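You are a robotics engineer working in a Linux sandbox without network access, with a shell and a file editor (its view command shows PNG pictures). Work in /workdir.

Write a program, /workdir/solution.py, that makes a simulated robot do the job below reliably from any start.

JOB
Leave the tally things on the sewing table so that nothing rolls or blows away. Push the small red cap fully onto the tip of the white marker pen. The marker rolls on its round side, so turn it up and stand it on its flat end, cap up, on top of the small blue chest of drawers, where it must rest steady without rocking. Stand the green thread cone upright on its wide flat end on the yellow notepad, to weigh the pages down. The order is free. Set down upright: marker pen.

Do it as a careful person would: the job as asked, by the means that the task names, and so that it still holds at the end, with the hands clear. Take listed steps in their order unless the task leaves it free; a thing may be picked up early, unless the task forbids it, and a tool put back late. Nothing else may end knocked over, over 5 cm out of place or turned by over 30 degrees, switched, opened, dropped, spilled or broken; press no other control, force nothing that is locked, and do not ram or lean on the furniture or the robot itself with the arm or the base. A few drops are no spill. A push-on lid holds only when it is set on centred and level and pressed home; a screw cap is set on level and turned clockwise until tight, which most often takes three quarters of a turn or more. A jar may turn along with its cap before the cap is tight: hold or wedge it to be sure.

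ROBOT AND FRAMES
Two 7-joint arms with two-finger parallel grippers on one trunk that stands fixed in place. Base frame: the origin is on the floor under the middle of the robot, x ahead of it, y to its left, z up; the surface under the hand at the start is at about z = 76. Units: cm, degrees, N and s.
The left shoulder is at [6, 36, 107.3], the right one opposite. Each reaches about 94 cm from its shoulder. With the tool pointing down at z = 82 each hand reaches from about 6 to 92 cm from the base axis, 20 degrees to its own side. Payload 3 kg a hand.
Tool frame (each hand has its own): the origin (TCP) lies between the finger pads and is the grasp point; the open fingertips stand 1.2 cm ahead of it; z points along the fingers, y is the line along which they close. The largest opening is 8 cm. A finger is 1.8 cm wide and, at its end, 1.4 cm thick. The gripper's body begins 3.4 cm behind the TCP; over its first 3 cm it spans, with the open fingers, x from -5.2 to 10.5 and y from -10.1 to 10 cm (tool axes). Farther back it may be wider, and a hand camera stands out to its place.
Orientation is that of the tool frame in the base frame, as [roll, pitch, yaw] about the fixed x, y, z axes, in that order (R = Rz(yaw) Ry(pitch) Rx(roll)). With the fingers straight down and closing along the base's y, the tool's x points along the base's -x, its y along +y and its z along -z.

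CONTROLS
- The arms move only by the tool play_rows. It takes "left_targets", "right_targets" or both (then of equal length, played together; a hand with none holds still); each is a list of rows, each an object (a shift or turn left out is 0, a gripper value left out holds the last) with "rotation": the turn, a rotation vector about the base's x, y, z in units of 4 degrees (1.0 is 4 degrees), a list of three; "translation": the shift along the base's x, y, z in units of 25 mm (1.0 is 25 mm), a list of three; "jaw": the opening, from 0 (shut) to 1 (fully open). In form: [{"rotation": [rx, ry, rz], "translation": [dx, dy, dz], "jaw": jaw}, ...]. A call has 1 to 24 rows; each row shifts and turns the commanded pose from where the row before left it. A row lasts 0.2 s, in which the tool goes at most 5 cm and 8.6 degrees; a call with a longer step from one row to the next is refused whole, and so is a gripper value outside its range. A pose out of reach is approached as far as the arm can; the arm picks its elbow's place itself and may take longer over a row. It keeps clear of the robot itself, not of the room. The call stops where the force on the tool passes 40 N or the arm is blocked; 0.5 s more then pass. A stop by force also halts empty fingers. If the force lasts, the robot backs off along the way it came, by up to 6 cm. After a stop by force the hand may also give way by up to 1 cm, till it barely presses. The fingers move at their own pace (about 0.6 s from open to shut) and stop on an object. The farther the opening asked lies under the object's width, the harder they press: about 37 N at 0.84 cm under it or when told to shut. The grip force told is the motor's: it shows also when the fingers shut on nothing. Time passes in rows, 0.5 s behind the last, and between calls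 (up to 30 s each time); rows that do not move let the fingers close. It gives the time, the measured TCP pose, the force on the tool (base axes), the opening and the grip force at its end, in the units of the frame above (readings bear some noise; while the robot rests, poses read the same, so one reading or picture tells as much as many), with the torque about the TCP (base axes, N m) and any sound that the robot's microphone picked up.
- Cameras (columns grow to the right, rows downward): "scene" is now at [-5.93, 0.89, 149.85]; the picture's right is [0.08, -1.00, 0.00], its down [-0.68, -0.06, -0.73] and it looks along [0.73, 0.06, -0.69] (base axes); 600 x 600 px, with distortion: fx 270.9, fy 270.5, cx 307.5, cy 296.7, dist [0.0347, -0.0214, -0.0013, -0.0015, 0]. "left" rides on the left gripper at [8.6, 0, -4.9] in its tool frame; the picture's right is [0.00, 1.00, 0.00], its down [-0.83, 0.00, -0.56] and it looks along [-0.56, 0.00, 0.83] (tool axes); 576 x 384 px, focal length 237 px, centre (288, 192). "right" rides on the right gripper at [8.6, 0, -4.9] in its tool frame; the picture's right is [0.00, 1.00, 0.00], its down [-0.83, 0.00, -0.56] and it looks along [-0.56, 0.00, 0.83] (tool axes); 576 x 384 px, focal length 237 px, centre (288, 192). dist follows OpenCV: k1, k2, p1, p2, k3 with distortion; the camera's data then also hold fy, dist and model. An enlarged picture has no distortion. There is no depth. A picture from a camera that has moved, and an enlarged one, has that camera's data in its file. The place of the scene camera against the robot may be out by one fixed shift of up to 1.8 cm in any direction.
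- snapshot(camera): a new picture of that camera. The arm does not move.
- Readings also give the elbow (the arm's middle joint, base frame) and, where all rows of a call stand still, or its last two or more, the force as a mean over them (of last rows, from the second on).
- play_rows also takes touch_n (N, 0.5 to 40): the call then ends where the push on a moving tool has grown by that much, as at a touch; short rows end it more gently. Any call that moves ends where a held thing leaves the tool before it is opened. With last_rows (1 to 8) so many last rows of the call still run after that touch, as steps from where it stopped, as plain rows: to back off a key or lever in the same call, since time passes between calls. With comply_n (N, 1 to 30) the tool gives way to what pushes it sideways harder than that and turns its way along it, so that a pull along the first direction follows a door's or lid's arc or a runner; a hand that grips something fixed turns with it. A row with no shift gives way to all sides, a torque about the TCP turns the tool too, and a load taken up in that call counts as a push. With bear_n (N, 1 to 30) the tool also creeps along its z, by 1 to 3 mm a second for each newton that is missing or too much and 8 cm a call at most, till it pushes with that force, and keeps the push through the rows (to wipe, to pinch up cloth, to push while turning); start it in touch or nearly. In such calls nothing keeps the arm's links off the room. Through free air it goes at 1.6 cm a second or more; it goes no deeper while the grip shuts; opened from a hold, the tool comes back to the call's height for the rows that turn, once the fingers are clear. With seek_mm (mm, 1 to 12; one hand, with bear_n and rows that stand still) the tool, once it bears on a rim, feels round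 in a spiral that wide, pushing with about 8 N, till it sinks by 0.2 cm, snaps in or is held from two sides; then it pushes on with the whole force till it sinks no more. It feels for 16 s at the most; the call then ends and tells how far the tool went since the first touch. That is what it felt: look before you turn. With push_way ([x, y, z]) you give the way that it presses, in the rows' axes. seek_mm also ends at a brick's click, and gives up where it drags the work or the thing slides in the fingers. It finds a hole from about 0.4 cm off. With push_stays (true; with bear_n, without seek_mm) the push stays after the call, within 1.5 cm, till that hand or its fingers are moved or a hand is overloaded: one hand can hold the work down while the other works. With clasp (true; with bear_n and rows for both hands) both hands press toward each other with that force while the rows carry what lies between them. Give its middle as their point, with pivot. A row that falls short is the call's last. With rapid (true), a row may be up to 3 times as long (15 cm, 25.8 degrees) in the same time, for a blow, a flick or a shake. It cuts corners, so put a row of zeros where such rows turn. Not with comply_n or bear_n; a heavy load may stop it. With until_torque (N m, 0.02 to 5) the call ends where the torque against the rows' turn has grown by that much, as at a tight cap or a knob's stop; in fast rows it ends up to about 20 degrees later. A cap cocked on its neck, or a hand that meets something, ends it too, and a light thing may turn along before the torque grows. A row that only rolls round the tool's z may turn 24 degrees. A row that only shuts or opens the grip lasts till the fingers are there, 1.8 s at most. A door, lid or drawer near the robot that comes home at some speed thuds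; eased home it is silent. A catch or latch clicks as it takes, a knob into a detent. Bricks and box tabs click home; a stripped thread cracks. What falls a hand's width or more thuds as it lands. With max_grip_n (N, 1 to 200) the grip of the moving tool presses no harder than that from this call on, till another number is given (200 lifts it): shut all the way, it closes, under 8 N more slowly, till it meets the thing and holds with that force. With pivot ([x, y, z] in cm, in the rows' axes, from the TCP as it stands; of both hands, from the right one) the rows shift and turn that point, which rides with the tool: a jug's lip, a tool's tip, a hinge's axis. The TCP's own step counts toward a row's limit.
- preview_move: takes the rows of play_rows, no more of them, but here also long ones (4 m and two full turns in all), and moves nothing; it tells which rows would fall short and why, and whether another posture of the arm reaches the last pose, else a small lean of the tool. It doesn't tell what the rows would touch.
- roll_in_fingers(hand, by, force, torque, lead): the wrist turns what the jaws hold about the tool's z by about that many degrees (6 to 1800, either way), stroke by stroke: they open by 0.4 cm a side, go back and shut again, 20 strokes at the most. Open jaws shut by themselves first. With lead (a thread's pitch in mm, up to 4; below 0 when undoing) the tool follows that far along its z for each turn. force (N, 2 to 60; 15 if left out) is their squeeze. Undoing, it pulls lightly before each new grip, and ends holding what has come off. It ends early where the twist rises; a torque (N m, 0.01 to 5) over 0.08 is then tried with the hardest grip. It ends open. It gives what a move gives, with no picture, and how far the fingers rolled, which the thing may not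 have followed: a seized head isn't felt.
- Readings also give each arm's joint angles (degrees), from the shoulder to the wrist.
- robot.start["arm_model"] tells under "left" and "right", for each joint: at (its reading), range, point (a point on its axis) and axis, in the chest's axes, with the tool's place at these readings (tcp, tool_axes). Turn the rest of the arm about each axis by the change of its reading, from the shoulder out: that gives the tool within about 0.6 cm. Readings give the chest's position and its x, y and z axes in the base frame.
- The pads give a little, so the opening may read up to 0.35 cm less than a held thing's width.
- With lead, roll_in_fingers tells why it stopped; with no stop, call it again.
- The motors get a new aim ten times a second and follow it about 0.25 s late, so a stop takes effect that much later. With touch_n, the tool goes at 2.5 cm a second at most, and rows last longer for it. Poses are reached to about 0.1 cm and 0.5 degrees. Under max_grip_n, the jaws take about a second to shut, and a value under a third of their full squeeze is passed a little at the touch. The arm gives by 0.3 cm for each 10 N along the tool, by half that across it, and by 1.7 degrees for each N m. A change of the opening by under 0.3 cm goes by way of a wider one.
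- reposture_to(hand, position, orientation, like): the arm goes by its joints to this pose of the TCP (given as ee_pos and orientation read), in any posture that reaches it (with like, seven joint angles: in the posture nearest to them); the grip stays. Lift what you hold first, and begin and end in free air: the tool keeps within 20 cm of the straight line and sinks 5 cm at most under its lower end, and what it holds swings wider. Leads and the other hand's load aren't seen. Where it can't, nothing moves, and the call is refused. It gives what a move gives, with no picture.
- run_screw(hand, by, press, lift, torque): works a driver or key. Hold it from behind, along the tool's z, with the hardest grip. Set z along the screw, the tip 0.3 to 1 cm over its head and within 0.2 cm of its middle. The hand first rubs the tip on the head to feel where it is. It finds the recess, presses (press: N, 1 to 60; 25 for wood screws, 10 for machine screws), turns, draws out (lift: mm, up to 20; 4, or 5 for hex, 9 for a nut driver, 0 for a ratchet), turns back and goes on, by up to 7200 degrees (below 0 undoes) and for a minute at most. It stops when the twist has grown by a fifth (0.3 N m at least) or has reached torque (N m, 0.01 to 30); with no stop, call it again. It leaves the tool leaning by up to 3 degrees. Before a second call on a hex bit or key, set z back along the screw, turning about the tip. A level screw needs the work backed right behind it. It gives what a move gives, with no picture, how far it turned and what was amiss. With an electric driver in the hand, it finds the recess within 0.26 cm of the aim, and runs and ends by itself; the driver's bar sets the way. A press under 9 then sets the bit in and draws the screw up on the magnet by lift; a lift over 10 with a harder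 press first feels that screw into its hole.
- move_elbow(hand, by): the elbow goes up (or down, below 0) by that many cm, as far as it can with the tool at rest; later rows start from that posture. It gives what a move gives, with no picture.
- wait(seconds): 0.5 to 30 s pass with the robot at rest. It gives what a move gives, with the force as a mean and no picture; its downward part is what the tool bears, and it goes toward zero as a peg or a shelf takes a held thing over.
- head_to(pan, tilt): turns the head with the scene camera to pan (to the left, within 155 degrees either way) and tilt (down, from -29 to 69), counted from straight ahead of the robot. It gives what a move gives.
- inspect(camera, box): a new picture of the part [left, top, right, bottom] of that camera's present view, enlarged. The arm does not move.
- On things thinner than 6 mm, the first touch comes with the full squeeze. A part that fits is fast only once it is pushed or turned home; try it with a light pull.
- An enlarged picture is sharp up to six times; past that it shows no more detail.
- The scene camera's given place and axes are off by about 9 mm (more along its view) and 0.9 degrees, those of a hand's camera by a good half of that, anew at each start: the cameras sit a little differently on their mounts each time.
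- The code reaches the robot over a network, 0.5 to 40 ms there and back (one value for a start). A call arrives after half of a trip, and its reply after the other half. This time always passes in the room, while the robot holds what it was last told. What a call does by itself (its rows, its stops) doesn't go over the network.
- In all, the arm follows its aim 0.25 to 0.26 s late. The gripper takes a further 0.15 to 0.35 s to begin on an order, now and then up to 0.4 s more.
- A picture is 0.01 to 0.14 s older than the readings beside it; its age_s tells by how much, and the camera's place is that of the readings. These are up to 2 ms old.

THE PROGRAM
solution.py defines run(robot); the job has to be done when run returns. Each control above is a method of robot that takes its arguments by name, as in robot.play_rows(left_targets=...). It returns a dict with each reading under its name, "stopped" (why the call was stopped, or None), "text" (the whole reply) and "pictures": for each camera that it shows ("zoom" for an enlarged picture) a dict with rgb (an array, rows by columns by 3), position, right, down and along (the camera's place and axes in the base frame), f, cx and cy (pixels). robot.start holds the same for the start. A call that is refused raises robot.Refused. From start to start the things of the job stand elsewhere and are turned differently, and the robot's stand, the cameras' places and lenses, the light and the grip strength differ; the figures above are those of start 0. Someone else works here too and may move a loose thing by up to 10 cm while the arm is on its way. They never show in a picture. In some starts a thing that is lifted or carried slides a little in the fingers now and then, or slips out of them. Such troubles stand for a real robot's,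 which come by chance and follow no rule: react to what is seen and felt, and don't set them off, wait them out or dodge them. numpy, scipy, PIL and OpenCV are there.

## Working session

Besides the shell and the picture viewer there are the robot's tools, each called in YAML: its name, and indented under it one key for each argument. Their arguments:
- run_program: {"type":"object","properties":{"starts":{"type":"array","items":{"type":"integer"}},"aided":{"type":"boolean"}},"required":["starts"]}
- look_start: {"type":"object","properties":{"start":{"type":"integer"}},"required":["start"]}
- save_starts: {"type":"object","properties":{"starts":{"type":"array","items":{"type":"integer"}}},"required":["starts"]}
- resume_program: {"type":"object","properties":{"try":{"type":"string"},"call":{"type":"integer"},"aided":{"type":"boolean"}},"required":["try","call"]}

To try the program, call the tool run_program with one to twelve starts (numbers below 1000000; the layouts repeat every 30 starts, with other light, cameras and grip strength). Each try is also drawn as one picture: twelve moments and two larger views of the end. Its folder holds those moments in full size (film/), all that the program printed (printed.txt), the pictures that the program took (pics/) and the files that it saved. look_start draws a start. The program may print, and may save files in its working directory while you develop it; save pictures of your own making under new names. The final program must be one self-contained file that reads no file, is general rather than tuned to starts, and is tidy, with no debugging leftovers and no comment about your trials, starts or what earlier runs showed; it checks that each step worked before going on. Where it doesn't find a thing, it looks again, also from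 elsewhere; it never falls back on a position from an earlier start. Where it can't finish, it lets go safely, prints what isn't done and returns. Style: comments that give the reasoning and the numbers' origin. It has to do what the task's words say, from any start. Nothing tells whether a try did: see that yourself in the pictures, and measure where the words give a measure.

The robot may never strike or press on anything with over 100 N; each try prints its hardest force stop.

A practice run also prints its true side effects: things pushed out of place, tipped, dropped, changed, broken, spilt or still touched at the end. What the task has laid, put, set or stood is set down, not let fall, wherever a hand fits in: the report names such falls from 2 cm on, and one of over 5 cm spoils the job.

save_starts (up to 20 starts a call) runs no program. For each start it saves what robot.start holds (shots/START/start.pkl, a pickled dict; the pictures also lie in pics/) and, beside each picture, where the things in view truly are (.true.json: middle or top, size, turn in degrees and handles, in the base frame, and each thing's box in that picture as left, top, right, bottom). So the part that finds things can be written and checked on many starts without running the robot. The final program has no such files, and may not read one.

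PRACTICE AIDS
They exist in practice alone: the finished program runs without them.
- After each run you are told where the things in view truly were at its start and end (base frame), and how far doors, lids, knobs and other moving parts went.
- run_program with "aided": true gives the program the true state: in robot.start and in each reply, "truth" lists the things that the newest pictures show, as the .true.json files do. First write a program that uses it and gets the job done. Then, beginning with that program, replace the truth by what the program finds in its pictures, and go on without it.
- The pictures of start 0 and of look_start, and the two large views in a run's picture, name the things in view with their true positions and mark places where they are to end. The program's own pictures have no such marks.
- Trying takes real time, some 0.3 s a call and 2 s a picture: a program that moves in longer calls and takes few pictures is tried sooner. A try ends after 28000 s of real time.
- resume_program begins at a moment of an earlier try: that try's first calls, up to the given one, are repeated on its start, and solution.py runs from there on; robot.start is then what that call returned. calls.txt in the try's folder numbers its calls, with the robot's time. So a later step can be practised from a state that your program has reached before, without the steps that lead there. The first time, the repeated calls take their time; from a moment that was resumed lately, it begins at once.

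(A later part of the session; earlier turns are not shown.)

```bash
cd /workdir && cat src/b_vision.py
```

```text
# ---------------------------------------------------------------- pictures

class Camera:
    """What is learnt about one camera: its colour cast and how it sits on its mount."""

    def __init__(self, picture):
        # The brighter half of any wide view is table, wall and robot, all of them neutral grey.
        pixels = picture["rgb"].reshape(-1, 3).astype(float)
        bright = pixels[(pixels.min(1) > np.median(pixels.min(1))) & (pixels.max(1) < 250)]
        self.gain = np.median(bright.mean(1, keepdims=True) / bright, axis=0)
        self.mount = np.zeros(6)    # shift and turn from the reported pose, in the camera's axes
        self.landmark = None        # the thing from which that was found


class View:
    """A picture without distortion and colour cast, and the camera that took it.

    What lies behind the given balls (the arms) counts as unseen.
    """

    def __init__(self, picture, camera, balls=()):
        self.camera, self.f = camera, picture["f"]
        self.centre = np.array([picture["cx"], picture["cy"]]) - 0.5    # to whole-pixel indices
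        rgb = np.ascontiguousarray(picture["rgb"])
        if "dist" in picture:
            matrix = np.array([[self.f, 0, self.centre[0]], [0, self.f, self.centre[1]], [0, 0, 1]])
            rgb = cv2.undistort(rgb, matrix, np.asarray(picture["dist"], float))
        self.rgb = cv2.GaussianBlur(rgb * camera.gain, (0, 0), 0.8)
        self.size = np.array(rgb.shape[1::-1])
        self.reported = np.eye(4)
        self.reported[:3] = np.transpose([picture[k] for k in ("right", "down", "along", "position")])
        self.masks = {}
        self.clear = np.ones(rgb.shape[:2], np.uint8)
        for ball in balls:
            (u, v), depth = self.project(ball[:3])
            if depth > ball[3] + 1:
                cv2.circle(self.clear, (round(u), round(v)), round(self.f * (ball[3] + 0.2) / depth), 0, -1)

    def pose(self):
        return self.reported @ make_pose(self.camera.mount[:3], self.camera.mount[3:])

    def project(self, points):
        """Pixels and depths of points; what lies behind the lens lands far outside the picture."""
        pose = self.pose()
        local = (np.asarray(points, float) - pose[:3, 3]) @ pose[:3, :3]
        depth = np.maximum(local[..., 2], 0.5)
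        return self.centre + self.f * local[..., :2] / depth[..., None], depth

    def shows(self, pixels):
        return np.all((pixels >= 0) & (pixels <= self.size - 1), axis=-1)

    def at_height(self, pixel, z):
        """Where a pixel's ray meets a level, or None if it does not."""
        pose = self.pose()
        ray = pose[:3, :3] @ np.append((pixel - self.centre) / self.f, 1)
        along = (z - pose[2, 3]) / ray[2]
        return pose[:3, 3] + along * ray if along > 0 else None

    def mask(self, colour):
        """Colours are told by ratios of the channels, which shade leaves alone.

        The limits lie about midway between a thing under glare and its nearest look-alike: the
        brown door and the stain for red and yellow, the floor and the vivid crate for blue.
        """
        if colour not in self.masks:
            r, g, b = np.moveaxis(self.rgb, 2, 0)
            if colour == "red":
                mask = (r - g > 0.12 * (r + g) + 3) & (b > g - 0.07 * r) & (r - b > 0.6 * (r - g))
            elif colour == "green":
                mask = (g - r > 0.1 * (g + r) + 2) & (g - b > 0.3 * (g - r))
            elif colour == "yellow":
                mask = (g - b > 0.08 * (g + b) + 4) & (abs(r - g) < 0.45 * (g - b))
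            else:
                mask = (b - r > 0.035 * (b + r) + 4) & (b < 2.6 * r) & (g - r > 0.25 * (b - r))
            kernel = np.ones((3, 3), np.uint8)
            mask = cv2.morphologyEx(mask.astype(np.uint8), cv2.MORPH_CLOSE, kernel)
            self.masks[colour] = cv2.morphologyEx(mask, cv2.MORPH_OPEN, kernel)
        return self.masks[colour]

    def blobs(self, colour):
        """Centre and area of each patch of a colour, the largest first."""
        _, _, stats, centres = cv2.connectedComponentsWithStats(self.mask(colour))
        return sorted(zip(centres[1:], stats[1:, cv2.CC_STAT_AREA]), key=lambda blob: -blob[1])[:15]

    def hulls(self, shape, pose):
        """The outline of each part of a thing, as a convex polygon of pixels."""
        lens, along = self.reported[:3, 3], self.reported[:3, 2]
        for part in shape.parts:
            points = apply(pose, part)
            middle = points.mean(0)
            if len(part) == 4 and (lens - middle) @ (middle - apply(pose, shape.middle)) < 0:
                continue    # a face that is turned away
            # What reaches behind the lens is cut off 1.5 cm before it.
            depths = (points - lens) @ along - 1.5
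            ahead, behind = depths > 0, depths <= 0
            shares = depths[ahead, None] / (depths[ahead, None] - depths[behind])
            cuts = points[ahead, None] + shares[..., None] * (points[behind] - points[ahead, None])
            if ahead.any():
                pixels = self.project(np.vstack([points[ahead], cuts.reshape(-1, 3)]))[0]
                yield pixels[cv2.convexHull(pixels.astype(np.float32), returnPoints=False)[:, 0]]

    def drawn(self, shape, pose):
        mask = np.zeros(self.rgb.shape[:2], np.uint8)
        for hull in self.hulls(shape, pose):
            cv2.fillConvexPoly(mask, np.rint(hull * 16).astype(np.int32), 1, shift=4)
        return mask

    def unhidden(self, shape, pose):
        """Where a thing could show: clear of the arms and, seen from behind, of its own barrel."""
        if shape in (MARKER, PEN) and apply(np.linalg.inv(pose), self.reported[:3, 3])[2] < BARREL_TOP:
            return self.clear > self.drawn(BARREL, pose)
        return self.clear > 0

    def share_seen(self, shape, pose):
        """How much of a thing's outline lies in the picture and is not hidden."""
        whole = sum(cv2.contourArea(hull.astype(np.float32)) for hull in self.hulls(shape, pose))
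        return (self.drawn(shape, pose) & self.unhidden(shape, pose)).sum() / max(whole, 1)

    def patch(self, shape, pose, slack):
        """The patches of a thing's colour that come within some cm of its outline at a pose, and
        how many cm outside that outline each pixel lies."""
        scale = self.f / np.linalg.norm(apply(pose, shape.middle) - self.reported[:3, 3])     # pixels to a cm
        away = cv2.distanceTransform(1 - self.drawn(shape, pose), cv2.DIST_L2, 3) / scale
        mask = self.mask(shape.colour)
        if shape is CHEST:      # without the thin frame round its drawers
            mask = cv2.morphologyEx(mask, cv2.MORPH_OPEN, np.ones((int(0.5 * scale) * 2 + 1,) * 2, np.uint8))
        count, labels = cv2.connectedComponents(mask)
        near = np.bincount(labels[(away <= slack) & (mask > 0)], minlength=count)
        # Beside the main patch, one that mostly lies elsewhere is something else.
        patch = ((near > 0) & ((near == near.max()) | (2 * near > np.bincount(labels.ravel()))))[labels]
        return binary_fill_holes(patch).astype(np.uint8), away     # such as glare, or the cap's dark mouth

    def overlap(self, shape, pose, expected=False):
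        """Intersection over union of a thing's outline and the patch under it: 1 is a match.

        For a thing that is expected there only a band round it counts, since its patch may run
        on into something of the same colour behind it.
        """
        patch, away = self.patch(shape, pose, 0)
        if len(shape.parts) == 1 and patch.any():       # convex: a notch is something in front of it
            cv2.fillConvexPoly(patch, cv2.convexHull(cv2.findNonZero(patch)), 1)
        counted = self.unhidden(shape, pose) & (away < (0.12 * shape.reach if expected else np.inf))
        drawn, patch = (away == 0)[counted], patch[counted] > 0
        return (drawn & patch).sum() / max((drawn | patch).sum(), 1)

    def edge(self, shape, pose, slack):
        """Up to 160 points of the patch's edge near a thing, each at the steepest change of colour.

        A threshold alone would misplace the edge by a pixel against light or dark ground, which
        matters where distance is judged from width.
        """
        patch, away = self.patch(shape, pose, slack)
        contours, _ = cv2.findContours(patch, cv2.RETR_EXTERNAL, cv2.CHAIN_APPROX_NONE)
        if not contours:
            return np.zeros((0, 2))
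        points = np.vstack([c[:, 0] for c in contours])
        points = points[np.all((points > 3) & (points < self.size - 4), axis=1)]
        points = points[(self.unhidden(shape, pose) & (away < slack + 0.4 * shape.reach))[points[:, 1], points[:, 0]]]
        points = points[::len(points) // 160 + 1]
        slope_v, slope_u = np.gradient(cv2.GaussianBlur(patch.astype(float), (0, 0), 2))
        normals = np.c_[slope_u[points[:, 1], points[:, 0]], slope_v[points[:, 1], points[:, 0]]]
        normals /= np.linalg.norm(normals, axis=1, keepdims=True) + 1e-9
        steps = np.arange(-4, 4.1, 0.5)
        line = points[:, None] + steps[:, None] * normals[:, None]
        colours = np.stack([map_coordinates(self.rgb[..., c], (line[..., 1], line[..., 0]), order=1,
                                            mode="nearest") for c in range(3)], axis=-1)
        change = np.linalg.norm(np.gradient(colours, axis=1), axis=-1)
        weight = np.maximum(change - 0.6 * change.max(1, keepdims=True), 1e-9)
        return points + normals * (weight @ steps / weight.sum(1))[:, None]

    def misses(self, shape, pose, points):
        """How many pixels each point lies outside a thing's outline."""
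        distances = [np.full(len(points), 1000.0)]
        for hull in self.hulls(shape, pose):
            sides = np.roll(hull, -1, axis=0) - hull
            normals = sides[:, ::-1] * (1, -1) / (np.linalg.norm(sides, axis=1, keepdims=True) + 1e-9)
            distances.append((points @ normals.T - (hull * normals).sum(1)).max(1))
        return np.min(distances, axis=0)


# How far a fit may change a pose: shift along x, y, z; turn about x, y, z; spin about its own axis.
ON_SURFACE = (5, 5, 0, 0, 0, 60, 0)
ROLLING = (5, 5, 0, 0, 0, 60, 90)
# In the fingers z is the thing's axis and y the line of closing.  Closing shifts it a little;
# after that it can only slide and swivel between the flat pads.
JUST_GRIPPED = (0.3, 0.3, 0.3, 0, 0, 0, 30)
CARRIED = (0.15, 0.03, 0.5, 0, 4, 0, 10)
SLIPPED = (0.4, 0.05, 0.8, 0, 10, 0, 10)
MOUNT_SPREAD = (0.35, 0.35, 0.35, 0.35, 0.35, 0.35)     # the stated 5 mm and 0.5 degrees, per axis


def fit(shape, pose, views, freedom, slack=0.5, frame=None, calibrate=False):
    """The pose near a guess whose outline suits the views best.

    The freedom counts in a frame, if none is given in the base's axes at the thing's middle.
    With calibrate, the mount of the camera that took the views is fitted along with it.
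    """
    edges = [view.edge(shape, pose, slack) for view in views]
    if min(len(edge) for edge in edges) < 12:
        return pose
    free = np.flatnonzero(freedom)
    spread = np.r_[np.take(freedom, free), MOUNT_SPREAD if calibrate else ()]
    if frame is None:
        frame = make_pose(apply(pose, shape.middle))
    in_frame = np.linalg.inv(frame) @ pose

    def changed(x):
        change = np.zeros(7)
        change[free] = x[:len(free)]
        if calibrate:
            views[0].camera.mount = x[len(free):].copy()
        return frame @ make_pose(change[:3], change[3:6]) @ in_frame @ make_pose(turn=change[6] * UP)

    def residuals(x, tolerance, stiffness):
        candidate = changed(x * spread)
        miss = np.concatenate([v.misses(shape, candidate, e) for v, e in zip(views, edges)])
        # Edges made by whatever hides part of the thing are outliers: the Cauchy loss drops them.
        return np.r_[np.sign(miss) * tolerance * np.sqrt(np.log1p((miss / tolerance) ** 2)), stiffness * x]

    # Turning is held back at first, or the cap's clip would swing round to make up for a shift.
    x = np.zeros(len(spread))
    for stage in ((12.0, np.where(spread > 20, 200, 2)), (8.0, 2), (3.0, 2), (1.0, 2)):
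        x = least_squares(residuals, x, args=stage, ftol=1e-4, max_nfev=25).x
    return changed(x * spread)


def mouth_checked(pose, view):
    """The cap's pose, turned end for end if the end in view is the other one.

    The outline hardly tells the ends apart, but the mouth is at most 0.7 times as bright as its
    rim, while the closed end is even.
    """
    lens = apply(np.linalg.inv(pose), view.pose()[:3, 3])
    end = 0 if lens[2] < CAP.length / 2 else CAP.length
    rings = view.project(apply(pose, lathe((end, 0.3), (end, 0.7))))[0]
    if abs(unit(lens - end * UP)[2]) < 0.3 or not view.shows(rings).all():
        return pose
    middle, rim = np.median(map_coordinates(view.rgb[..., 0], rings.T[::-1], order=1).reshape(2, -1), axis=1)
    return pose if (middle < 0.83 * rim) == (end == 0) else pose @ make_pose(CAP.length * UP, (180, 0, 0))


def freedom_at_rest(shape, pose):
    return ROLLING if shape in (CAP, PEN) and not stands(pose) else ON_SURFACE


def resting_poses(shape, view, pixel, floor):
    """The ways in which a thing may stand or lie on a floor and show at a pixel."""
    clipped = shape in (CAP, PEN)
    headings = range(0, 360, 90) if clipped else (0,) if shape.radius else range(0, 360, 30)
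    poses = [shape.resting(floor, heading, False) for heading in headings]
    if shape.radius:
        spins = (-60, 60) if clipped else (0,)      # a lying cap rolls until its clip is down
        poses += [shape.resting(floor, heading, True) @ make_pose(turn=spin * UP)
                  for heading in range(0, 360, 30) for spin in spins]
    for pose in poses:
        place = view.at_height(pixel, apply(pose, shape.middle)[2])
        if place is not None:
            yield shifted(pose, place * (1, 1, 0))


def centred(shape, pose, view, pixel):
    """A pose moved on its level so that the centre of its outline falls on a pixel."""
    moments, z = cv2.moments(view.drawn(shape, pose)), apply(pose, shape.middle)[2]
    centre = np.array([moments["m10"], moments["m01"]]) / max(moments["m00"], 1)
    wanted, got = view.at_height(pixel, z), view.at_height(centre, z)
    return pose if wanted is None or got is None else shifted(pose, wanted - got)


def find_table(views, weights):
    """The table's frame: origin in the middle of its near edge, x into the table.

    The views are laid flat on the table's level, bright counting for the table and dark (the
    floor) against it; a pattern of the near edge and both sides is then slid and turned over that.
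    """
    half = 150
    xs = np.arange(-half, half + 1.0)
    grid = np.stack([*np.meshgrid(xs, xs), np.full((len(xs), len(xs)), TABLE_Z)], axis=-1)
    evidence = np.zeros(grid.shape[:2], np.float32)
    for view, weight in zip(views, weights):
        pixels, depth = view.project(grid)
        u, v = np.moveaxis(np.clip(np.rint(pixels), 0, view.size - 1).astype(int), -1, 0)
        seen = view.shows(pixels) & (depth > 5) & (view.clear[v, u] > 0)
        light = view.rgb.min(2)[v, u]
        if seen.any():
            white = np.percentile(light[seen], 90)
            evidence += weight * seen * np.clip((light / white - 0.47) * 8, -1, 1)
    band, depth, side = 4, 50, int(TABLE_WIDTH / 2)
    pattern = -np.ones((2 * (side + band), depth + band), np.float32)
    pattern[band:-band, band:] = 1
    pattern[2 * band:-2 * band, 2 * band:] = 0
    origin = np.array([band - 0.5, band + side - 0.5])

    def match(yaw):
        matrix = cv2.getRotationMatrix2D((half, half), yaw, 1)
        scores = cv2.matchTemplate(cv2.warpAffine(evidence, matrix, evidence.shape), pattern, cv2.TM_CCORR)
        scores[:, :half] = scores[:, half + 90:] = 0    # the near edge is ahead and within reach
        _, score, _, corner = cv2.minMaxLoc(scores)
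        return score, yaw, np.array(corner) + origin - half

    rough = max(match(yaw) for yaw in range(-100, 101, 2))[1]
    _, yaw, place = max(match(yaw) for yaw in rough + np.arange(-2, 2.1, 0.5))
    return make_pose(turn=yaw * UP) @ make_pose((*place, TABLE_Z))
```

```bash
cd /workdir && cat src/c_motion.py
```

```text
# ---------------------------------------------------------------- the arms

# The hand and wrist as balls in the tool frame: x, y, z, radius.
HAND_BALLS = ([(0, y, z, 2.4) for y in (-8, -4, 0, 4, 8) for z in (-6, -10)]
              + [(-3.2, 0, -6.8, 2.4), (4.8, 0, -7.5, 2.4), (8.7, 0, -6.6, 2.4), (0, -7, -14, 2.5),
                 (0, 7, -14, 2.5), (0, 0, -15, 4.6), (0, 0, -20, 5), (0, 0, -25, 5.5)])
LOAD_BALLS = 5
EASY_POSTURE = (0, -25, 0, 145, 0, 60, 0)      # elbow up, fingers down, 40 cm before the shoulder
CAMERA_PLACE = (8.6, 0, -4.9)


def tool_balls(opening, load=None, grip=None):
    """The hand with its fingers at an opening, and with a thing held at a pose in the tool frame."""
    balls = HAND_BALLS + [(0, side * (opening / 2 + out), z, radius) for side in (-1, 1)
                          for out, z, radius in ((0.7, 0.3, 0.9), (1.0, -1.2, 1.1), (1.2, -2.8, 1.3))]
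    if load:
        heights = np.linspace(0.6 * load.radius, load.length - load.radius, LOAD_BALLS)
        balls = balls + [(*apply(grip, height * UP), load.radius) for height in heights]
    return np.array(balls, float)


def placed(poses, balls):
    """Balls carried by each of many poses."""
    centres = balls[:, :3] @ poses[:, :3, :3].swapaxes(1, 2) + poses[:, None, :3, 3]
    return np.concatenate([centres, np.broadcast_to(balls[:, 3:], (*centres.shape[:2], 1))], axis=2)


def differences(starts, goals):
    """Shifts and turns (in radians) that lead from many poses to their goals."""
    turns = Rotation.from_matrix(goals[:, :3, :3] @ starts[:, :3, :3].swapaxes(1, 2))
    return goals[:, :3, 3] - starts[:, :3, 3], turns.as_rotvec()


class Arm:
    """One arm: its controls, its latest readings, what it holds, and a model of its joints."""

    def __init__(self, robot, side):
        self.robot, self.side = robot, side
        self.outwards = 1 if side == "left" else -1
        self.load = self.grip = None    # the thing held, and its pose in the tool frame
        self.lost_at = None             # where the hand was when a thing last slipped out
        self.heard = []
        self.read(robot.start)

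        model = robot.start["arm_model"][side]
        trunk = np.array(robot.start["chest position"])
        self.points, self.axes = model["point"] + trunk, np.array([unit(a) for a in model["axis"]])
        self.zero, self.limits = np.array(model["at"]), np.transpose(model["range"]).astype(float)
        self.limits[0, 3] = 30      # at 27 degrees the elbow is straight and the arm loses its way
        self.tool = np.eye(4)
        self.tool[:3] = np.transpose([*model["tool_axes"], model["tcp"] + trunk])
        self.twists = np.zeros((7, 4, 4))
        for twist, axis, point in zip(self.twists, self.axes, self.points):
            twist[:3] = np.cross(axis, [*np.eye(3), -point]).T
        self.shoulder = self.points[0]

        # The forearm is a tube up from the wrist, with a plate on the side of the robot's middle.
        elbow, wrist = self.points[3:5]
        along = self.axes[4] * np.sign(self.axes[4] @ (elbow - wrist))
        plate = -7.5 * self.outwards * self.axes[5]
        self.elbow_ball = np.array([(*elbow, 9.0)])
        self.forearm_balls = np.array([(*(wrist + d * along), 6.0) for d in (0, 8, 16, 24, 32)]
                                      + [(*(wrist + d * along + plate), 5.5) for d in (0, 8, 16)])

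    def links(self, joints):
        """For many sets of joint angles: how far each link has moved, and then the tool's pose."""
        angles = np.radians(joints - self.zero)[:, :, None, None]
        turns = np.eye(4) + np.sin(angles) * self.twists + (1 - np.cos(angles)) * (self.twists @ self.twists)
        links = list(itertools.accumulate(turns.swapaxes(0, 1), np.matmul))
        return np.stack(links + [links[-1] @ self.tool], axis=1)

    def balls(self, joints, on_tool):
        links = self.links(joints)
        return np.concatenate([placed(links[:, 3], self.elbow_ball), placed(links[:, 4], self.forearm_balls),
                               placed(links[:, 7], on_tool)], axis=1)

    def solve(self, joints, goals, rounds):
        """Joint angles for many goals, and which were reached.

        Damped least squares with 30 cm counting as one radian picks the elbow as the robot does.
        """
        for remaining in range(rounds, -1, -1):
            links = self.links(joints)
            shifts, turns = differences(links[:, 7], goals)
            errors = np.c_[shifts / 30, turns]
            if not remaining:
                return joints, np.linalg.norm(errors, axis=1) < 0.005
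            axes = np.einsum("nkij,kj->nki", links[:, :7, :3, :3], self.axes)
            points = np.einsum("nkij,kj->nki", links[:, :7, :3, :3], self.points) + links[:, :7, :3, 3]
            rates = np.concatenate([np.cross(axes, links[:, 7:, :3, 3] - points) / 30, axes], axis=2)
            damped = rates.swapaxes(1, 2) @ rates + 1e-3 * np.eye(6)
            steps = np.degrees(rates @ np.linalg.solve(damped, errors[..., None]))[..., 0]
            steps /= np.maximum(1, abs(steps).max(1, keepdims=True) / 20)
            joints = np.clip(joints + steps, *self.limits)

    def read(self, reply):
        self.pose = make_pose(reply[f"{self.side}_ee_pos"])
        self.pose[:3, :3] = Rotation.from_euler("xyz", reply[f"{self.side}_orientation"], degrees=True).as_matrix()
        self.joints = np.array(reply[f"{self.side}_joint angles"], float)
        self.opening, self.force = reply[f"{self.side}_opening"], np.array(reply[f"{self.side}_force"])
        self.stopped = reply["stopped"]
        self.heard += [line for line in reply["text"].splitlines() if line.startswith("heard")]

    def play(self, rows, **options):
        self.read(self.robot.play_rows(**{f"{self.side}_targets": rows}, **options))
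        if self.load and self.opening < self.load.radius:
            lost, self.load, self.lost_at = self.load, None, self.pose[:3, 3]
            raise Setback(f"the {lost.name} slipped out of the fingers")

    def set_opening(self, opening):
        if abs(opening - self.opening) > 0.3:
            self.play([{"jaw": opening / FULL_OPENING}])

    def slide(self, goal, pace, **options):
        """A straight move at some cm a row (and twice that in degrees); says if it was stopped."""
        shift, turn = (d[0] for d in differences(self.pose[None], goal[None]))
        turn = np.degrees(turn)
        count = int(max(np.linalg.norm(shift) / pace, np.linalg.norm(turn) / max(2 * pace, 1))) + 1
        row = {"translation": (shift / count / 2.5).tolist(), "rotation": (turn / count / 4).tolist()}
        for done in range(0, count, 24):
            self.play([row] * min(24, count - done), **options)
            if self.stopped:
                return True
        return False

    def move(self, goal, pace=4.0):
        """A move through free air.

        With a load it goes by touch, and so at a crawl: what slips out then falls straight down,
        and what only slides down pushes nothing away (the pad gives at about 3 N).
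        """
        if self.feel(goal, min(pace, 2.0), 2.5) if self.load else self.slide(goal, pace):
            raise Setback(f"the {self.side} arm was stopped: {self.stopped}")
        if np.linalg.norm(self.pose[:3, 3] - goal[:3, 3]) > 1 or angle_between(self.pose[:3, 0], goal[:3, 0]) > 4:
            raise Setback(f"the {self.side} arm fell short of its goal")

    def feel(self, goal, pace, force):
        """A move that ends at a touch; says if there was one.  It overshoots by about one row."""
        return self.slide(goal, pace, touch_n=force)


# ---------------------------------------------------------------- planning

def block(pose, low, high, margin):
    """An obstacle: a box between two corners in a pose's frame, padded all round."""
    return np.linalg.inv(pose @ make_pose(np.add(low, high) / 2)), np.subtract(high, low) / 2, margin


def rod(start, end, radius):
    along = end - start
    return block(swung(make_pose(start), along, start), (0, 0, 0), np.linalg.norm(along) * UP, radius)


class Rehearsal:
    """Prices postures and straight moves of an arm, many at a time; infinity rules one out.

    One unit is a step of 3 cm in free air.  Coming within 4 cm of an obstacle or 15 degrees of a
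    joint's end costs extra, since neither the model nor the things' places are exact.  A load is
    best kept low and away from the table's edges, in case it slips.
    """

    def __init__(self, arm, blocks, table, opening, load=None, grip=None):
        self.arm, self.on_tool, self.loaded = arm, tool_balls(opening, load, grip), load is not None
        self.to_table = np.linalg.inv(table)
        frames, self.halves, self.margins = (np.array(column) for column in zip(*blocks))
        self.axes, self.origins = frames[:, :3, :3].reshape(-1, 3).T, frames[:, :3, 3]
        # An arm that is too close to something already may still move away from it.
        self.least = np.minimum(self.gaps(arm.balls(arm.joints[None], self.on_tool))[0] - 0.1, 0)

    def distances(self, points):
        local = (points @ self.axes).reshape(*points.shape[:-1], -1, 3) + self.origins
        outside = np.maximum(abs(local) - self.halves, 0)
        return np.sqrt(np.einsum("...i,...i", outside, outside)) - self.margins

    def edge_distance(self, points):
        x, y, _ = apply(self.to_table, points).T
        return np.minimum(x, TABLE_WIDTH / 2 - abs(y))

    def gaps(self, balls):
        gaps = self.distances(balls[..., :3]) - balls[..., 3:]
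        if self.loaded:     # a load goes by touch, and needs less room
            gaps[:, -LOAD_BALLS:] = np.maximum(gaps[:, -LOAD_BALLS:], 2.5 * gaps[:, -LOAD_BALLS:])
        return gaps.min(1)

    def strain(self, joints):
        balls = self.arm.balls(joints, self.on_tool)
        gaps = self.gaps(balls)
        leeway = np.minimum(joints - self.arm.limits[0], self.arm.limits[1] - joints)
        cost = 8 * (np.maximum(1 - gaps / 4, 0) ** 2).sum(1) + 5 * (np.maximum(1 - leeway / 15, 0) ** 2).sum(1)
        if self.loaded:
            middles = balls[:, -LOAD_BALLS:, :3].mean(1)
            cost += 0.3 * (middles[:, 2] - TABLE_Z) + 2 * np.maximum(10 - self.edge_distance(middles), 0)
        return np.where((gaps > self.least).all(1) & (leeway > 0).all(1), cost, np.inf)

    def sweep(self, joints, goals, costs):
        """The joint angles after straight moves, and the costs so far with theirs added."""
        joints, costs = joints.copy(), np.array(costs, float)
        starts = self.arm.links(joints)[:, 7]
        shifts, turns = differences(starts, goals)
        counts = np.maximum(np.linalg.norm(shifts, axis=1) / 3, np.linalg.norm(turns, axis=1) / 0.12) // 1 + 1
        for step in itertools.count(1):
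            going = np.flatnonzero((counts >= step) & np.isfinite(costs))
            if not len(going):
                return joints, costs
            share, aims = step / counts[going, None], starts[going]
            aims[:, :3, 3] += share * shifts[going]
            aims[:, :3, :3] = Rotation.from_rotvec(share * turns[going]).as_matrix() @ aims[:, :3, :3]
            after, reached = self.arm.solve(joints[going], aims, 2)
            travel = np.maximum(1, abs(after - joints[going]).max(1) / 10) ** 2
            strain = (self.strain(after) + self.strain((joints[going] + after) / 2)) / 2
            costs[going] += np.where(reached, travel + strain, np.inf)
            joints[going] = after

    def follow(self, joints, paths, costs):
        """The costs so far with those of some straight moves, one after the other, added."""
        for goals in paths.swapaxes(0, 1):
            joints, costs = self.sweep(joints, goals, costs)
        return costs


def screen(far, near, options, costs):
    """Prices options without the way there, and gives the posture in which each begins.

    An option is a pose in free air, judged by the far rehearsal, and the straight moves that
    follow it, judged by the near one.  It is sought from the present posture and from an easy one.
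    """
    arm, count = far.arm, len(options)
    options = np.concatenate([options, options])
    joints, reached = arm.solve(np.repeat([arm.joints, EASY_POSTURE], count, axis=0), options[:, 0], 30)
    costs = np.tile(costs + np.zeros(count), 2) + np.where(reached, far.strain(joints), np.inf)
    costs[count:] += 20     # the elbow may not come to where the easy posture has it
    costs = near.follow(joints, options[:, 1:], costs + abs(joints - arm.joints).max(1) / 10)
    better = np.arange(count) + count * costs.reshape(2, count).argmin(0)
    return costs[better], joints[better]


def plan(far, near, options, costs, random):
    """The index of the best option and the poses that lead to its first, or None.

    A tree of straight moves grows from the arm's posture through random poses, which lie above
    and between the start, the goals and the free air before the robot.
    """
    arm = far.arm
    rough, postures = screen(far, near, options, costs)
    chosen = [index for index in np.argsort(rough)[:10] if np.isfinite(rough[index])]
    if not chosen:
        return None
    tree = fresh = [(0.0, arm.joints, [])]
    best = (np.inf, None)
    for depth in range(7):
        pairs = list(itertools.product(fresh, chosen))
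        if pairs:
            index = np.array([index for _, index in pairs])
            joints, totals = far.sweep(np.array([node[1] for node, _ in pairs]), options[index, 0],
                                       costs[index] + [node[0] for node, _ in pairs])
            totals = near.follow(joints, options[index, 1:], totals)
            (_, _, route), winner = pairs[totals.argmin()]
            if totals.min() < best[0]:
                best = (totals.min(), (winner, route + [options[winner, 0]]))
        if best[0] < rough.min() + 15 + 40 * depth:
            break
        parents = [tree[k] for k in random.integers(len(tree), size=60)]
        stops = np.array([waypoint(arm, node[1], postures[random.choice(chosen)], random) for node in parents])
        joints, totals = far.sweep(np.array([node[1] for node in parents]), stops, [node[0] for node in parents])
        fresh = [(totals[k], joints[k], parents[k][2] + [stops[k]])
                 for k in np.argsort(totals)[:25] if np.isfinite(totals[k])]
        tree = tree + fresh
    return best[1]


def waypoint(arm, posture, goal, random):
    """A random pose between three postures: a given one, the goal's and the easy one.

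    Its place, height and turn are drawn apart, so that a way can rise first.  The turn is drawn
    among the joint angles, so that a wound-up wrist goes the long way round.
    """
    postures = np.array([posture, goal, EASY_POSTURE])
    across, rising, turning = random.dirichlet((0.5, 0.5, 0.1 if arm.load else 0.25), 3)
    *poses, stop = arm.links(np.vstack([postures, turning @ postures]))[:, 7]
    places, scatter = np.array(poses)[:, :3, 3], random.uniform(0, 1.3)
    stop[:2, 3] = across @ places[:, :2] + random.normal(0, 7 * scatter, 2)
    stop[2, 3] = rising @ places[:, 2] + random.uniform(0, 20 * scatter)
    return turned(stop, scatter * random.normal(0, (8, 8, 20)), stop[:3, 3])
```

```bash
cd /workdir && cat src/d_room.py
```

```text
# ---------------------------------------------------------------- what is where

# The table and what is fixed to it, in its frame: two corners of a box, and a padding that
# includes 1.5 cm for the error of that frame.
FIXTURES = (((0, -90, -10), (150, 90, 0), 0.0),             # top, widened over the trolley beside it
            ((15, -4, 0), (15, -4, 53), 2.5),               # thread stand: pole and crossbar,
            ((5, -4, 50), (25, -4, 50), 2.5),
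            ((5.5, -6.5, 7), (10.5, -1.5, 7), 3.2),         # the empty disc and its pin,
            ((8, -4, 7), (8, -4, 15), 2.0),
            ((20, -6, 7), (24, -2, 16), 4.0),               # the disc with the red cone
            ((35, 15.5, 16), (38.5, 23.5, 24.5), 1.5),      # handwheel
            ((38, 13, 0), (90, 28, 30), 1.5))               # sewing machine
RED_CONE = ((22, -4, 10), (22, -4, 13), (22, -4, 16))
HANDLES = ((8, -3.5, 1), (10.5, 3.5, 8.5), 0.3)     # in the chest's frame
WORK_AREA = ((0, -40, 0), (60, 40, 12.5), 1.0)      # kept clear of while a thing is unaccounted for
FLOORS = (TABLE_Z, TABLE_Z + PAD_SIZE[2], TABLE_Z + CHEST_SIZE[2])
SURVEY_SPOTS = ((12, 22), (12, -22), (32, -22), (30, 20), (10, 0), (50, -20), (30, 35), (45, 0))


class Room:
    """What is known of the table and the loose things on it, and the ways to learn more."""

    def __init__(self, robot):
        self.robot = robot
        self.arms = [Arm(robot, "left"), Arm(robot, "right")]
        self.random = np.random.default_rng(0)
        pictures = robot.start["pictures"]
        self.cameras = {name: Camera(pictures[name]) for name in ("left", "right", "scene")}
        # The head's camera counts half, as its place is twice as uncertain.
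        self.table = find_table([self.view(name, pictures[name]) for name in self.cameras], (1, 1, 0.5))
        self.things = [CHEST, PAD, CONE, CAP, MARKER]   # each is sought before what may be taken for it
        self.poses = {}         # of those that are found and not held
        self.given_up = set()   # those that a whole search did not find
        self.drawer_sides = (0, 180)    # both count until the chest's front or back has been seen
        self.restlessness = 0   # a random price on each choice, so that a mistake is not repeated

    def missing(self):
        held = [arm.load for arm in self.arms]
        return [shape for shape in self.things if shape not in (*self.poses, *held, *self.given_up)]

    def middle(self, shape):
        return apply(self.poses[shape], shape.middle)

    def inset(self, point, support):
        """How far a point lies within the edges of the chest's or the pad's top."""
        return (support.high - abs(apply(np.linalg.inv(self.poses[support]), point)))[:2].min()

    def floor_under(self, shape, pose):
        """The height of what would carry a thing at a pose; None beside the table."""
        point = apply(pose, shape.length / 2 * UP)
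        for support in (CHEST, PAD):
            if shape.radius and support in self.poses and self.inset(point, support) > 0:
                return TABLE_Z + support.high[2]
        x, y, _ = apply(np.linalg.inv(self.table), point)
        return TABLE_Z if -3 < x < 70 and abs(y) < TABLE_WIDTH / 2 + 3 else None

    # ---- moving about

    def blocks(self, arm, touching=None):
        """All that an arm has to keep clear of."""
        blocks = [block(self.table, *fixture) for fixture in FIXTURES + (WORK_AREA,) * bool(self.missing())]
        for shape, pose in self.poses.items():
            if not shape.radius:
                blocks.append(block(pose, shape.low, shape.high, 0.3 * (shape is CHEST)))
            elif shape is not touching:
                blocks.append(rod(*apply(pose, np.outer((0.5 * shape.radius, shape.length - 0.7 * shape.radius), UP)),
                                  shape.radius + 0.3))
        if CHEST in self.poses:
            blocks += [block(self.poses[CHEST] @ make_pose(turn=yaw * UP), *HANDLES) for yaw in self.drawer_sides]
        other = self.arms[arm is self.arms[0]]
        elbow, wrist = other.balls(other.joints[None], tool_balls(0))[0, :2, :3]
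        return blocks + [rod(other.shoulder, elbow, 10), rod(elbow, wrist, 13), rod(wrist, other.pose[:3, 3], 12),
                         rod(arm.shoulder, arm.shoulder - 40 * UP, 10)]

    def rehearsals(self, arm, opening, load=None, grip=None, touching=None):
        """One for the way there, and one for the last moves, which are meant to touch something."""
        return (Rehearsal(arm, self.blocks(arm), self.table, opening, load, grip),
                Rehearsal(arm, self.blocks(arm, touching), self.table, opening))

    def go(self, arm, options, costs, touching=None):
        """Takes the arm to the first pose of the best option, and gives that option's index."""
        opening = loose(arm.opening) if arm.load else arm.opening
        costs = costs + self.random.uniform(0, self.restlessness, len(options))
        found = len(options) and plan(*self.rehearsals(arm, opening, arm.load, arm.grip, touching),
                                      np.array(options), costs, self.random)
        if not found:
            raise NoWay(f"the {arm.side} arm finds no free way")
        for pose in found[1]:
            arm.move(pose)
        return found[0]

    def withdraw(self, arm):
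        """Takes an empty hand straight up or back, out from among the things, and opens it."""
        rise = max(TABLE_Z + 17 - arm.pose[2, 3], 5)
        ways = np.array([[shifted(arm.pose, rise * UP)], [backed_off(arm.pose, 8)], [shifted(arm.pose, 5 * UP)]])
        rehearsal = self.rehearsals(arm, arm.opening)[0]
        free = np.isfinite(rehearsal.follow(np.tile(arm.joints, (3, 1)), ways, np.zeros(3)))
        arm.feel(ways[free.argmax() if free.any() else -1, 0], 2.0, 8)
        arm.set_opening(FULL_OPENING)

    def shift_load(self, arm):
        """Raises a held thing off whatever it may touch, and turns it to get another background."""
        arm.feel(shifted(arm.pose, 2 * UP), 0.5, 4)
        self.go(arm, [[turned(arm.pose, yaw * UP, arm.pose[:3, 3])] for yaw in (-25, 25, 0)], np.array([0, 0, 50]))

    def park(self, arm):
        """Out of the other arm's way and well over the things, with the table in the camera's view."""
        places = np.array(list(itertools.product((32, 24, 40), (40, 30, 52, 64), (110, 104, 118))))
        options = [[tool_pose(place * (1, arm.outwards, 1), 0, 10)] for place in places]
        self.go(arm, options, np.linalg.norm(places - places[0], axis=1))

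    def look(self, arm, point, distance, swing=0, tilt=15):
        """Shows the camera a point, as near to a wished view as the arm and the room allow.

        The fingers fill the lower third of the picture, so the point is brought to the middle of
        the rest, which is 22 degrees from the fingers' direction.
        """
        ways = np.array(list(itertools.product(range(-80, 81, 20), range(0, 61, 15), (0, 5, 12))))
        bearing = heading_of(point - arm.shoulder)
        aside = max(np.tan(np.radians(22)) * (distance - CAMERA_PLACE[2]) - CAMERA_PLACE[0], 0)
        tools = np.array([tool_pose(point, bearing + s, t) @ make_pose((aside, 0, -distance - more)) for s, t, more in ways])
        lenses = np.array([apply(tool, CAMERA_PLACE) for tool in tools])
        lines = point + np.linspace(0.3, 1, 15)[:, None] * (lenses[:, None] - point)
        hidden = (self.rehearsals(arm, 0)[0].distances(lines) < 0).any(1).sum(1)
        self.go(arm, tools[:, None], abs(ways - (swing, tilt, 0)) @ (0.8, 0.8, 3) + 50 * hidden)

    def red_backdrop(self, shape, tools, poses):
        """A price for each view from a tool pose in which a red thing would be lost against the red cone."""
        lenses = np.array([apply(tool, CAMERA_PLACE) for tool in tools])
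        rays = np.array([unit(apply(pose, shape.middle) - lens) for pose, lens in zip(poses, lenses)])
        to_cone = apply(self.table, RED_CONE)[:, None] - lenses
        along = np.maximum((to_cone * rays).sum(2, keepdims=True), 0)
        aside = np.linalg.norm(to_cone - along * rays, axis=2).min(0)
        return 40 * (shape.colour == "red") * (aside < 6)

    def nearest_arm(self, *points):
        """The empty-handed arm with the shortest reach to some points."""
        return min((arm for arm in self.arms if not arm.load),
                   key=lambda arm: np.linalg.norm(np.array(points) - arm.shoulder, axis=1).max())

    # ---- seeing

    def view(self, name, picture, with_load=True):
        """A picture in which the arms, and mostly what they hold, count as hiding the rest."""
        balls = []
        for arm in self.arms:
            on_tool = tool_balls(arm.opening, arm.load if with_load else None, arm.grip)
            balls += [*placed(arm.pose[None], on_tool)[0], *arm.balls(arm.joints[None], on_tool[:0])[0]]
            if arm.load is CAP and not with_load and MARKER in self.poses:      # red behind red has no edge
                balls += [(*apply(self.poses[MARKER], z * UP), 0.6) for z in np.linspace(BARREL_TOP, 12, 5)]
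        return View(picture, self.cameras[name], balls)

    def snapshot(self, name, with_load=True):
        return self.view(name, self.robot.snapshot(camera=name)["pictures"][name], with_load)

    def close_up(self, name, wide, shape, pose, with_load=True):
        """An enlargement, up to the six times that stay sharp, of a thing and 1 cm around it."""
        pixel, depth = wide.project(apply(pose, shape.middle))
        share = max(2 * wide.f * (shape.reach + 1) / depth / wide.size.min(), 1 / 6)
        if share > 0.7:
            return wide
        half = share * wide.size / 2
        centre = np.clip(pixel, half, wide.size - half)
        box = np.rint([*(centre - half), *(centre + half)]).astype(int).tolist()
        return self.view(name, self.robot.inspect(camera=name, box=box)["pictures"]["zoom"], with_load)

    def guesses(self, shape, wide, pixel, area):
        """Poses of a thing at rest that would roughly explain a patch of its colour."""
        poses = [centred(shape, pose, wide, pixel) for floor in FLOORS
                 for pose in resting_poses(shape, wide, pixel, floor)
                 if self.floor_under(shape, pose) == floor and 0.3 < area / (wide.drawn(shape, pose).sum() + 1) < 2.5]
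        return [pose for pose in poses if wide.overlap(shape, pose) > 0.3]

    def candidates(self, shape, wide):
        """Lists of poses to try for a thing: where it was, then one list for each unclaimed patch."""
        if shape in self.poses and wide.overlap(shape, self.poses[shape], expected=True) > 0.15:
            yield [self.poses[shape]]
        claims = [wide.drawn(other, pose) for other, pose in self.poses.items()
                  if other is not shape and other.colour == shape.colour]
        for pixel, area in wide.blobs(shape.colour):
            if not any(claim[round(pixel[1]), round(pixel[0])] for claim in claims):
                yield self.guesses(shape, wide, pixel, area)

    def sight(self, shape, name, wide):
        """Measures a thing in a camera's present view; gives the picture that showed it, or None."""
        known, best, found = self.poses.get(shape), shape.match, None
        enough = 0.6 if known is None or shape.radius else 0.3
        for guesses in filter(None, self.candidates(shape, wide)):
            view = self.close_up(name, wide, shape, guesses[0])
            for guess in sorted(guesses, key=lambda pose: -view.overlap(shape, pose))[:7]:
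                pose = fit(shape, guess, [view], freedom_at_rest(shape, guess))
                # A part of the outline confirms a thing where it was, but does not place it anew.
                stayed = guess is known and np.linalg.norm(pose[:3, 3] - known[:3, 3]) < 1.5
                toppled = known is not None and stands(known) and not stands(pose)
                overlap = view.overlap(shape, pose, stayed) + 0.015 * stayed - 0.05 * toppled
                if overlap > best and (stayed or view.share_seen(shape, pose) > enough):
                    best, found, self.poses[shape] = overlap, view, pose
                if best > 0.97:
                    break
            if best > 0.88:
                break
        if shape is CAP and best > 0.88 and not stands(self.poses[CAP]):
            self.poses[CAP] = mouth_checked(self.poses[CAP], found)
        if shape is CHEST and best > 0.85:
            ways = [self.poses[CHEST] @ make_pose(turn=yaw * UP) for yaw in (0, 180)]
            overlaps = [found.overlap(CHEST, way) for way in ways]
            if np.ptp(overlaps) > 0.05:
                self.poses[CHEST], self.drawer_sides = ways[np.argmax(overlaps)], (0,)
        return found

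    def search(self, name):
        """Seeks all missing things in a camera's present view."""
        if self.missing():
            wide = self.snapshot(name)
            for shape in self.missing():
                self.sight(shape, name, wide)

    def find(self, *needed):
        """Seeks what is missing: with the hands as they stand, under where a thing was last held,
        from one place after another, and at last with the head's camera."""
        self.given_up -= set(needed)
        for arm in self.arms:
            self.search(arm.side)
        points = [arm.lost_at * (1, 1, 0) + FLOORS[1] * UP for arm in self.arms if arm.lost_at is not None]
        for point in points + [apply(self.table, (*spot, 3)) for spot in SURVEY_SPOTS]:
            if self.missing():
                arm = self.nearest_arm(point)
                with contextlib.suppress(NoWay):
                    self.look(arm, point, 28, swing=self.random.choice((-20, 0, 20)))
                self.search(arm.side)
        if self.missing():
            near = apply(self.table, (20, 0, 0)) - self.robot.start["pictures"]["scene"]["position"]
            self.robot.head_to(pan=heading_of(near), tilt=angle_between(near, near * (1, 1, 0)))
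            self.search("scene")
        self.given_up |= set(self.missing())
        for shape in self.given_up.intersection(needed):
            raise Setback(f"cannot find the {shape.name}")

    def expect(self, shape, name, wide):
        view = self.sight(shape, name, wide)
        if view is None:
            if shape.radius or not any(arm.load for arm in self.arms):      # with a load there is no searching
                del self.poses[shape]
            raise Setback(f"the {shape.name} is not where it was")
        return view

    def examine(self, arm, shape, closer=0, **way):
        """Takes a look at all of a thing, and another if it turns out to be somewhere else."""
        for _ in range(3):
            aim = self.middle(shape)
            self.look(arm, aim, 1.5 * shape.reach + 9 - closer, **way)
            view = self.expect(shape, arm.side, self.snapshot(arm.side))
            if np.linalg.norm(self.middle(shape) - aim) < 3:
                break
        return view

    def calibrate(self, arm, shape):
        """Finds how a hand's camera really sits, from one thing seen from four sides and distances."""
        camera = self.cameras[arm.side]
        if camera.landmark in (shape, CAP):     # the small, sharp cap gives the best result
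            return
        views = [self.examine(arm, shape, closer, swing=swing, tilt=tilt)
                 for closer, swing, tilt in ((-3, -40, 15), (0, 0, 45), (-3, 40, 15), (4, 0, 0))]
        pose = self.poses[shape]
        pose = fit(shape, pose, views, freedom_at_rest(shape, pose), slack=1, calibrate=True)
        if min(view.overlap(shape, pose, expected=True) for view in views) < shape.match + 0.1:
            camera.mount = np.zeros(6)
            raise Setback(f"the views of the {shape.name} disagree")
        self.poses[shape], camera.landmark = pose, shape

    def confirm(self, arm, shape, tolerance=1.5):
        """Measures a thing again, and any small one near the hand that looks out of place."""
        before = dict(self.poses)
        wide = self.snapshot(arm.side)
        self.expect(shape, arm.side, wide)
        for other, pose in before.items():
            near = other is not shape and other.radius and np.linalg.norm(pose[:3, 3] - arm.pose[:3, 3]) < 22
            if near and wide.share_seen(other, pose) > 0.7 and wide.overlap(other, pose, expected=True) < 0.4:
                self.sight(other, arm.side, wide)
            shift = np.linalg.norm(apply(pose, other.middle) - self.middle(other))
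            if shift > (tolerance if other is shape else 1.5) or angle_between(pose[:3, 2], self.poses[other][:3, 2]) > 10:
                raise Setback(f"the {other.name} has moved")

    def measure_load(self, arm, freedom=CARRIED):
        """Finds how the held thing sits in the fingers; if not as it did, tries slides and swivels."""
        shape, pose = arm.load, arm.pose @ arm.grip
        foot, axis = arm.grip[:3, 3], arm.grip[:3, 2]
        pads = arm.pose @ make_pose(foot - (foot @ axis) * axis, (0, heading_of(axis[::-2]), 0))
        wide = self.snapshot(arm.side, False)

        def attempts():
            yield pose, freedom
            yield pose, SLIPPED
            slid = [pads @ make_pose(turn=(0, swivel, 0)) @ make_pose(slide * UP) @ np.linalg.inv(pads) @ pose
                    for slide in np.arange(-3, 2.1, 0.5) for swivel in range(-40, 41, 8)]
            for guess in sorted(slid, key=lambda guess: -wide.overlap(shape, guess, expected=True))[:2]:
                yield guess, SLIPPED

        best, found = shape.match, None
        for guess, allowed in attempts():
            if guess is not pose or allowed is freedom:
                view = self.close_up(arm.side, wide, shape, guess, False)
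            fitted = fit(shape, guess, [view], allowed, frame=pads)
            overlap = view.overlap(shape, fitted, expected=True) - 0.02 * (allowed is SLIPPED)
            if overlap > best:
                best, found = overlap, fitted
            if best > 0.9:
                break
        if found is None:
            raise Setback(f"cannot see how the {shape.name} sits in the fingers")
        arm.grip = np.linalg.inv(arm.pose) @ found
```

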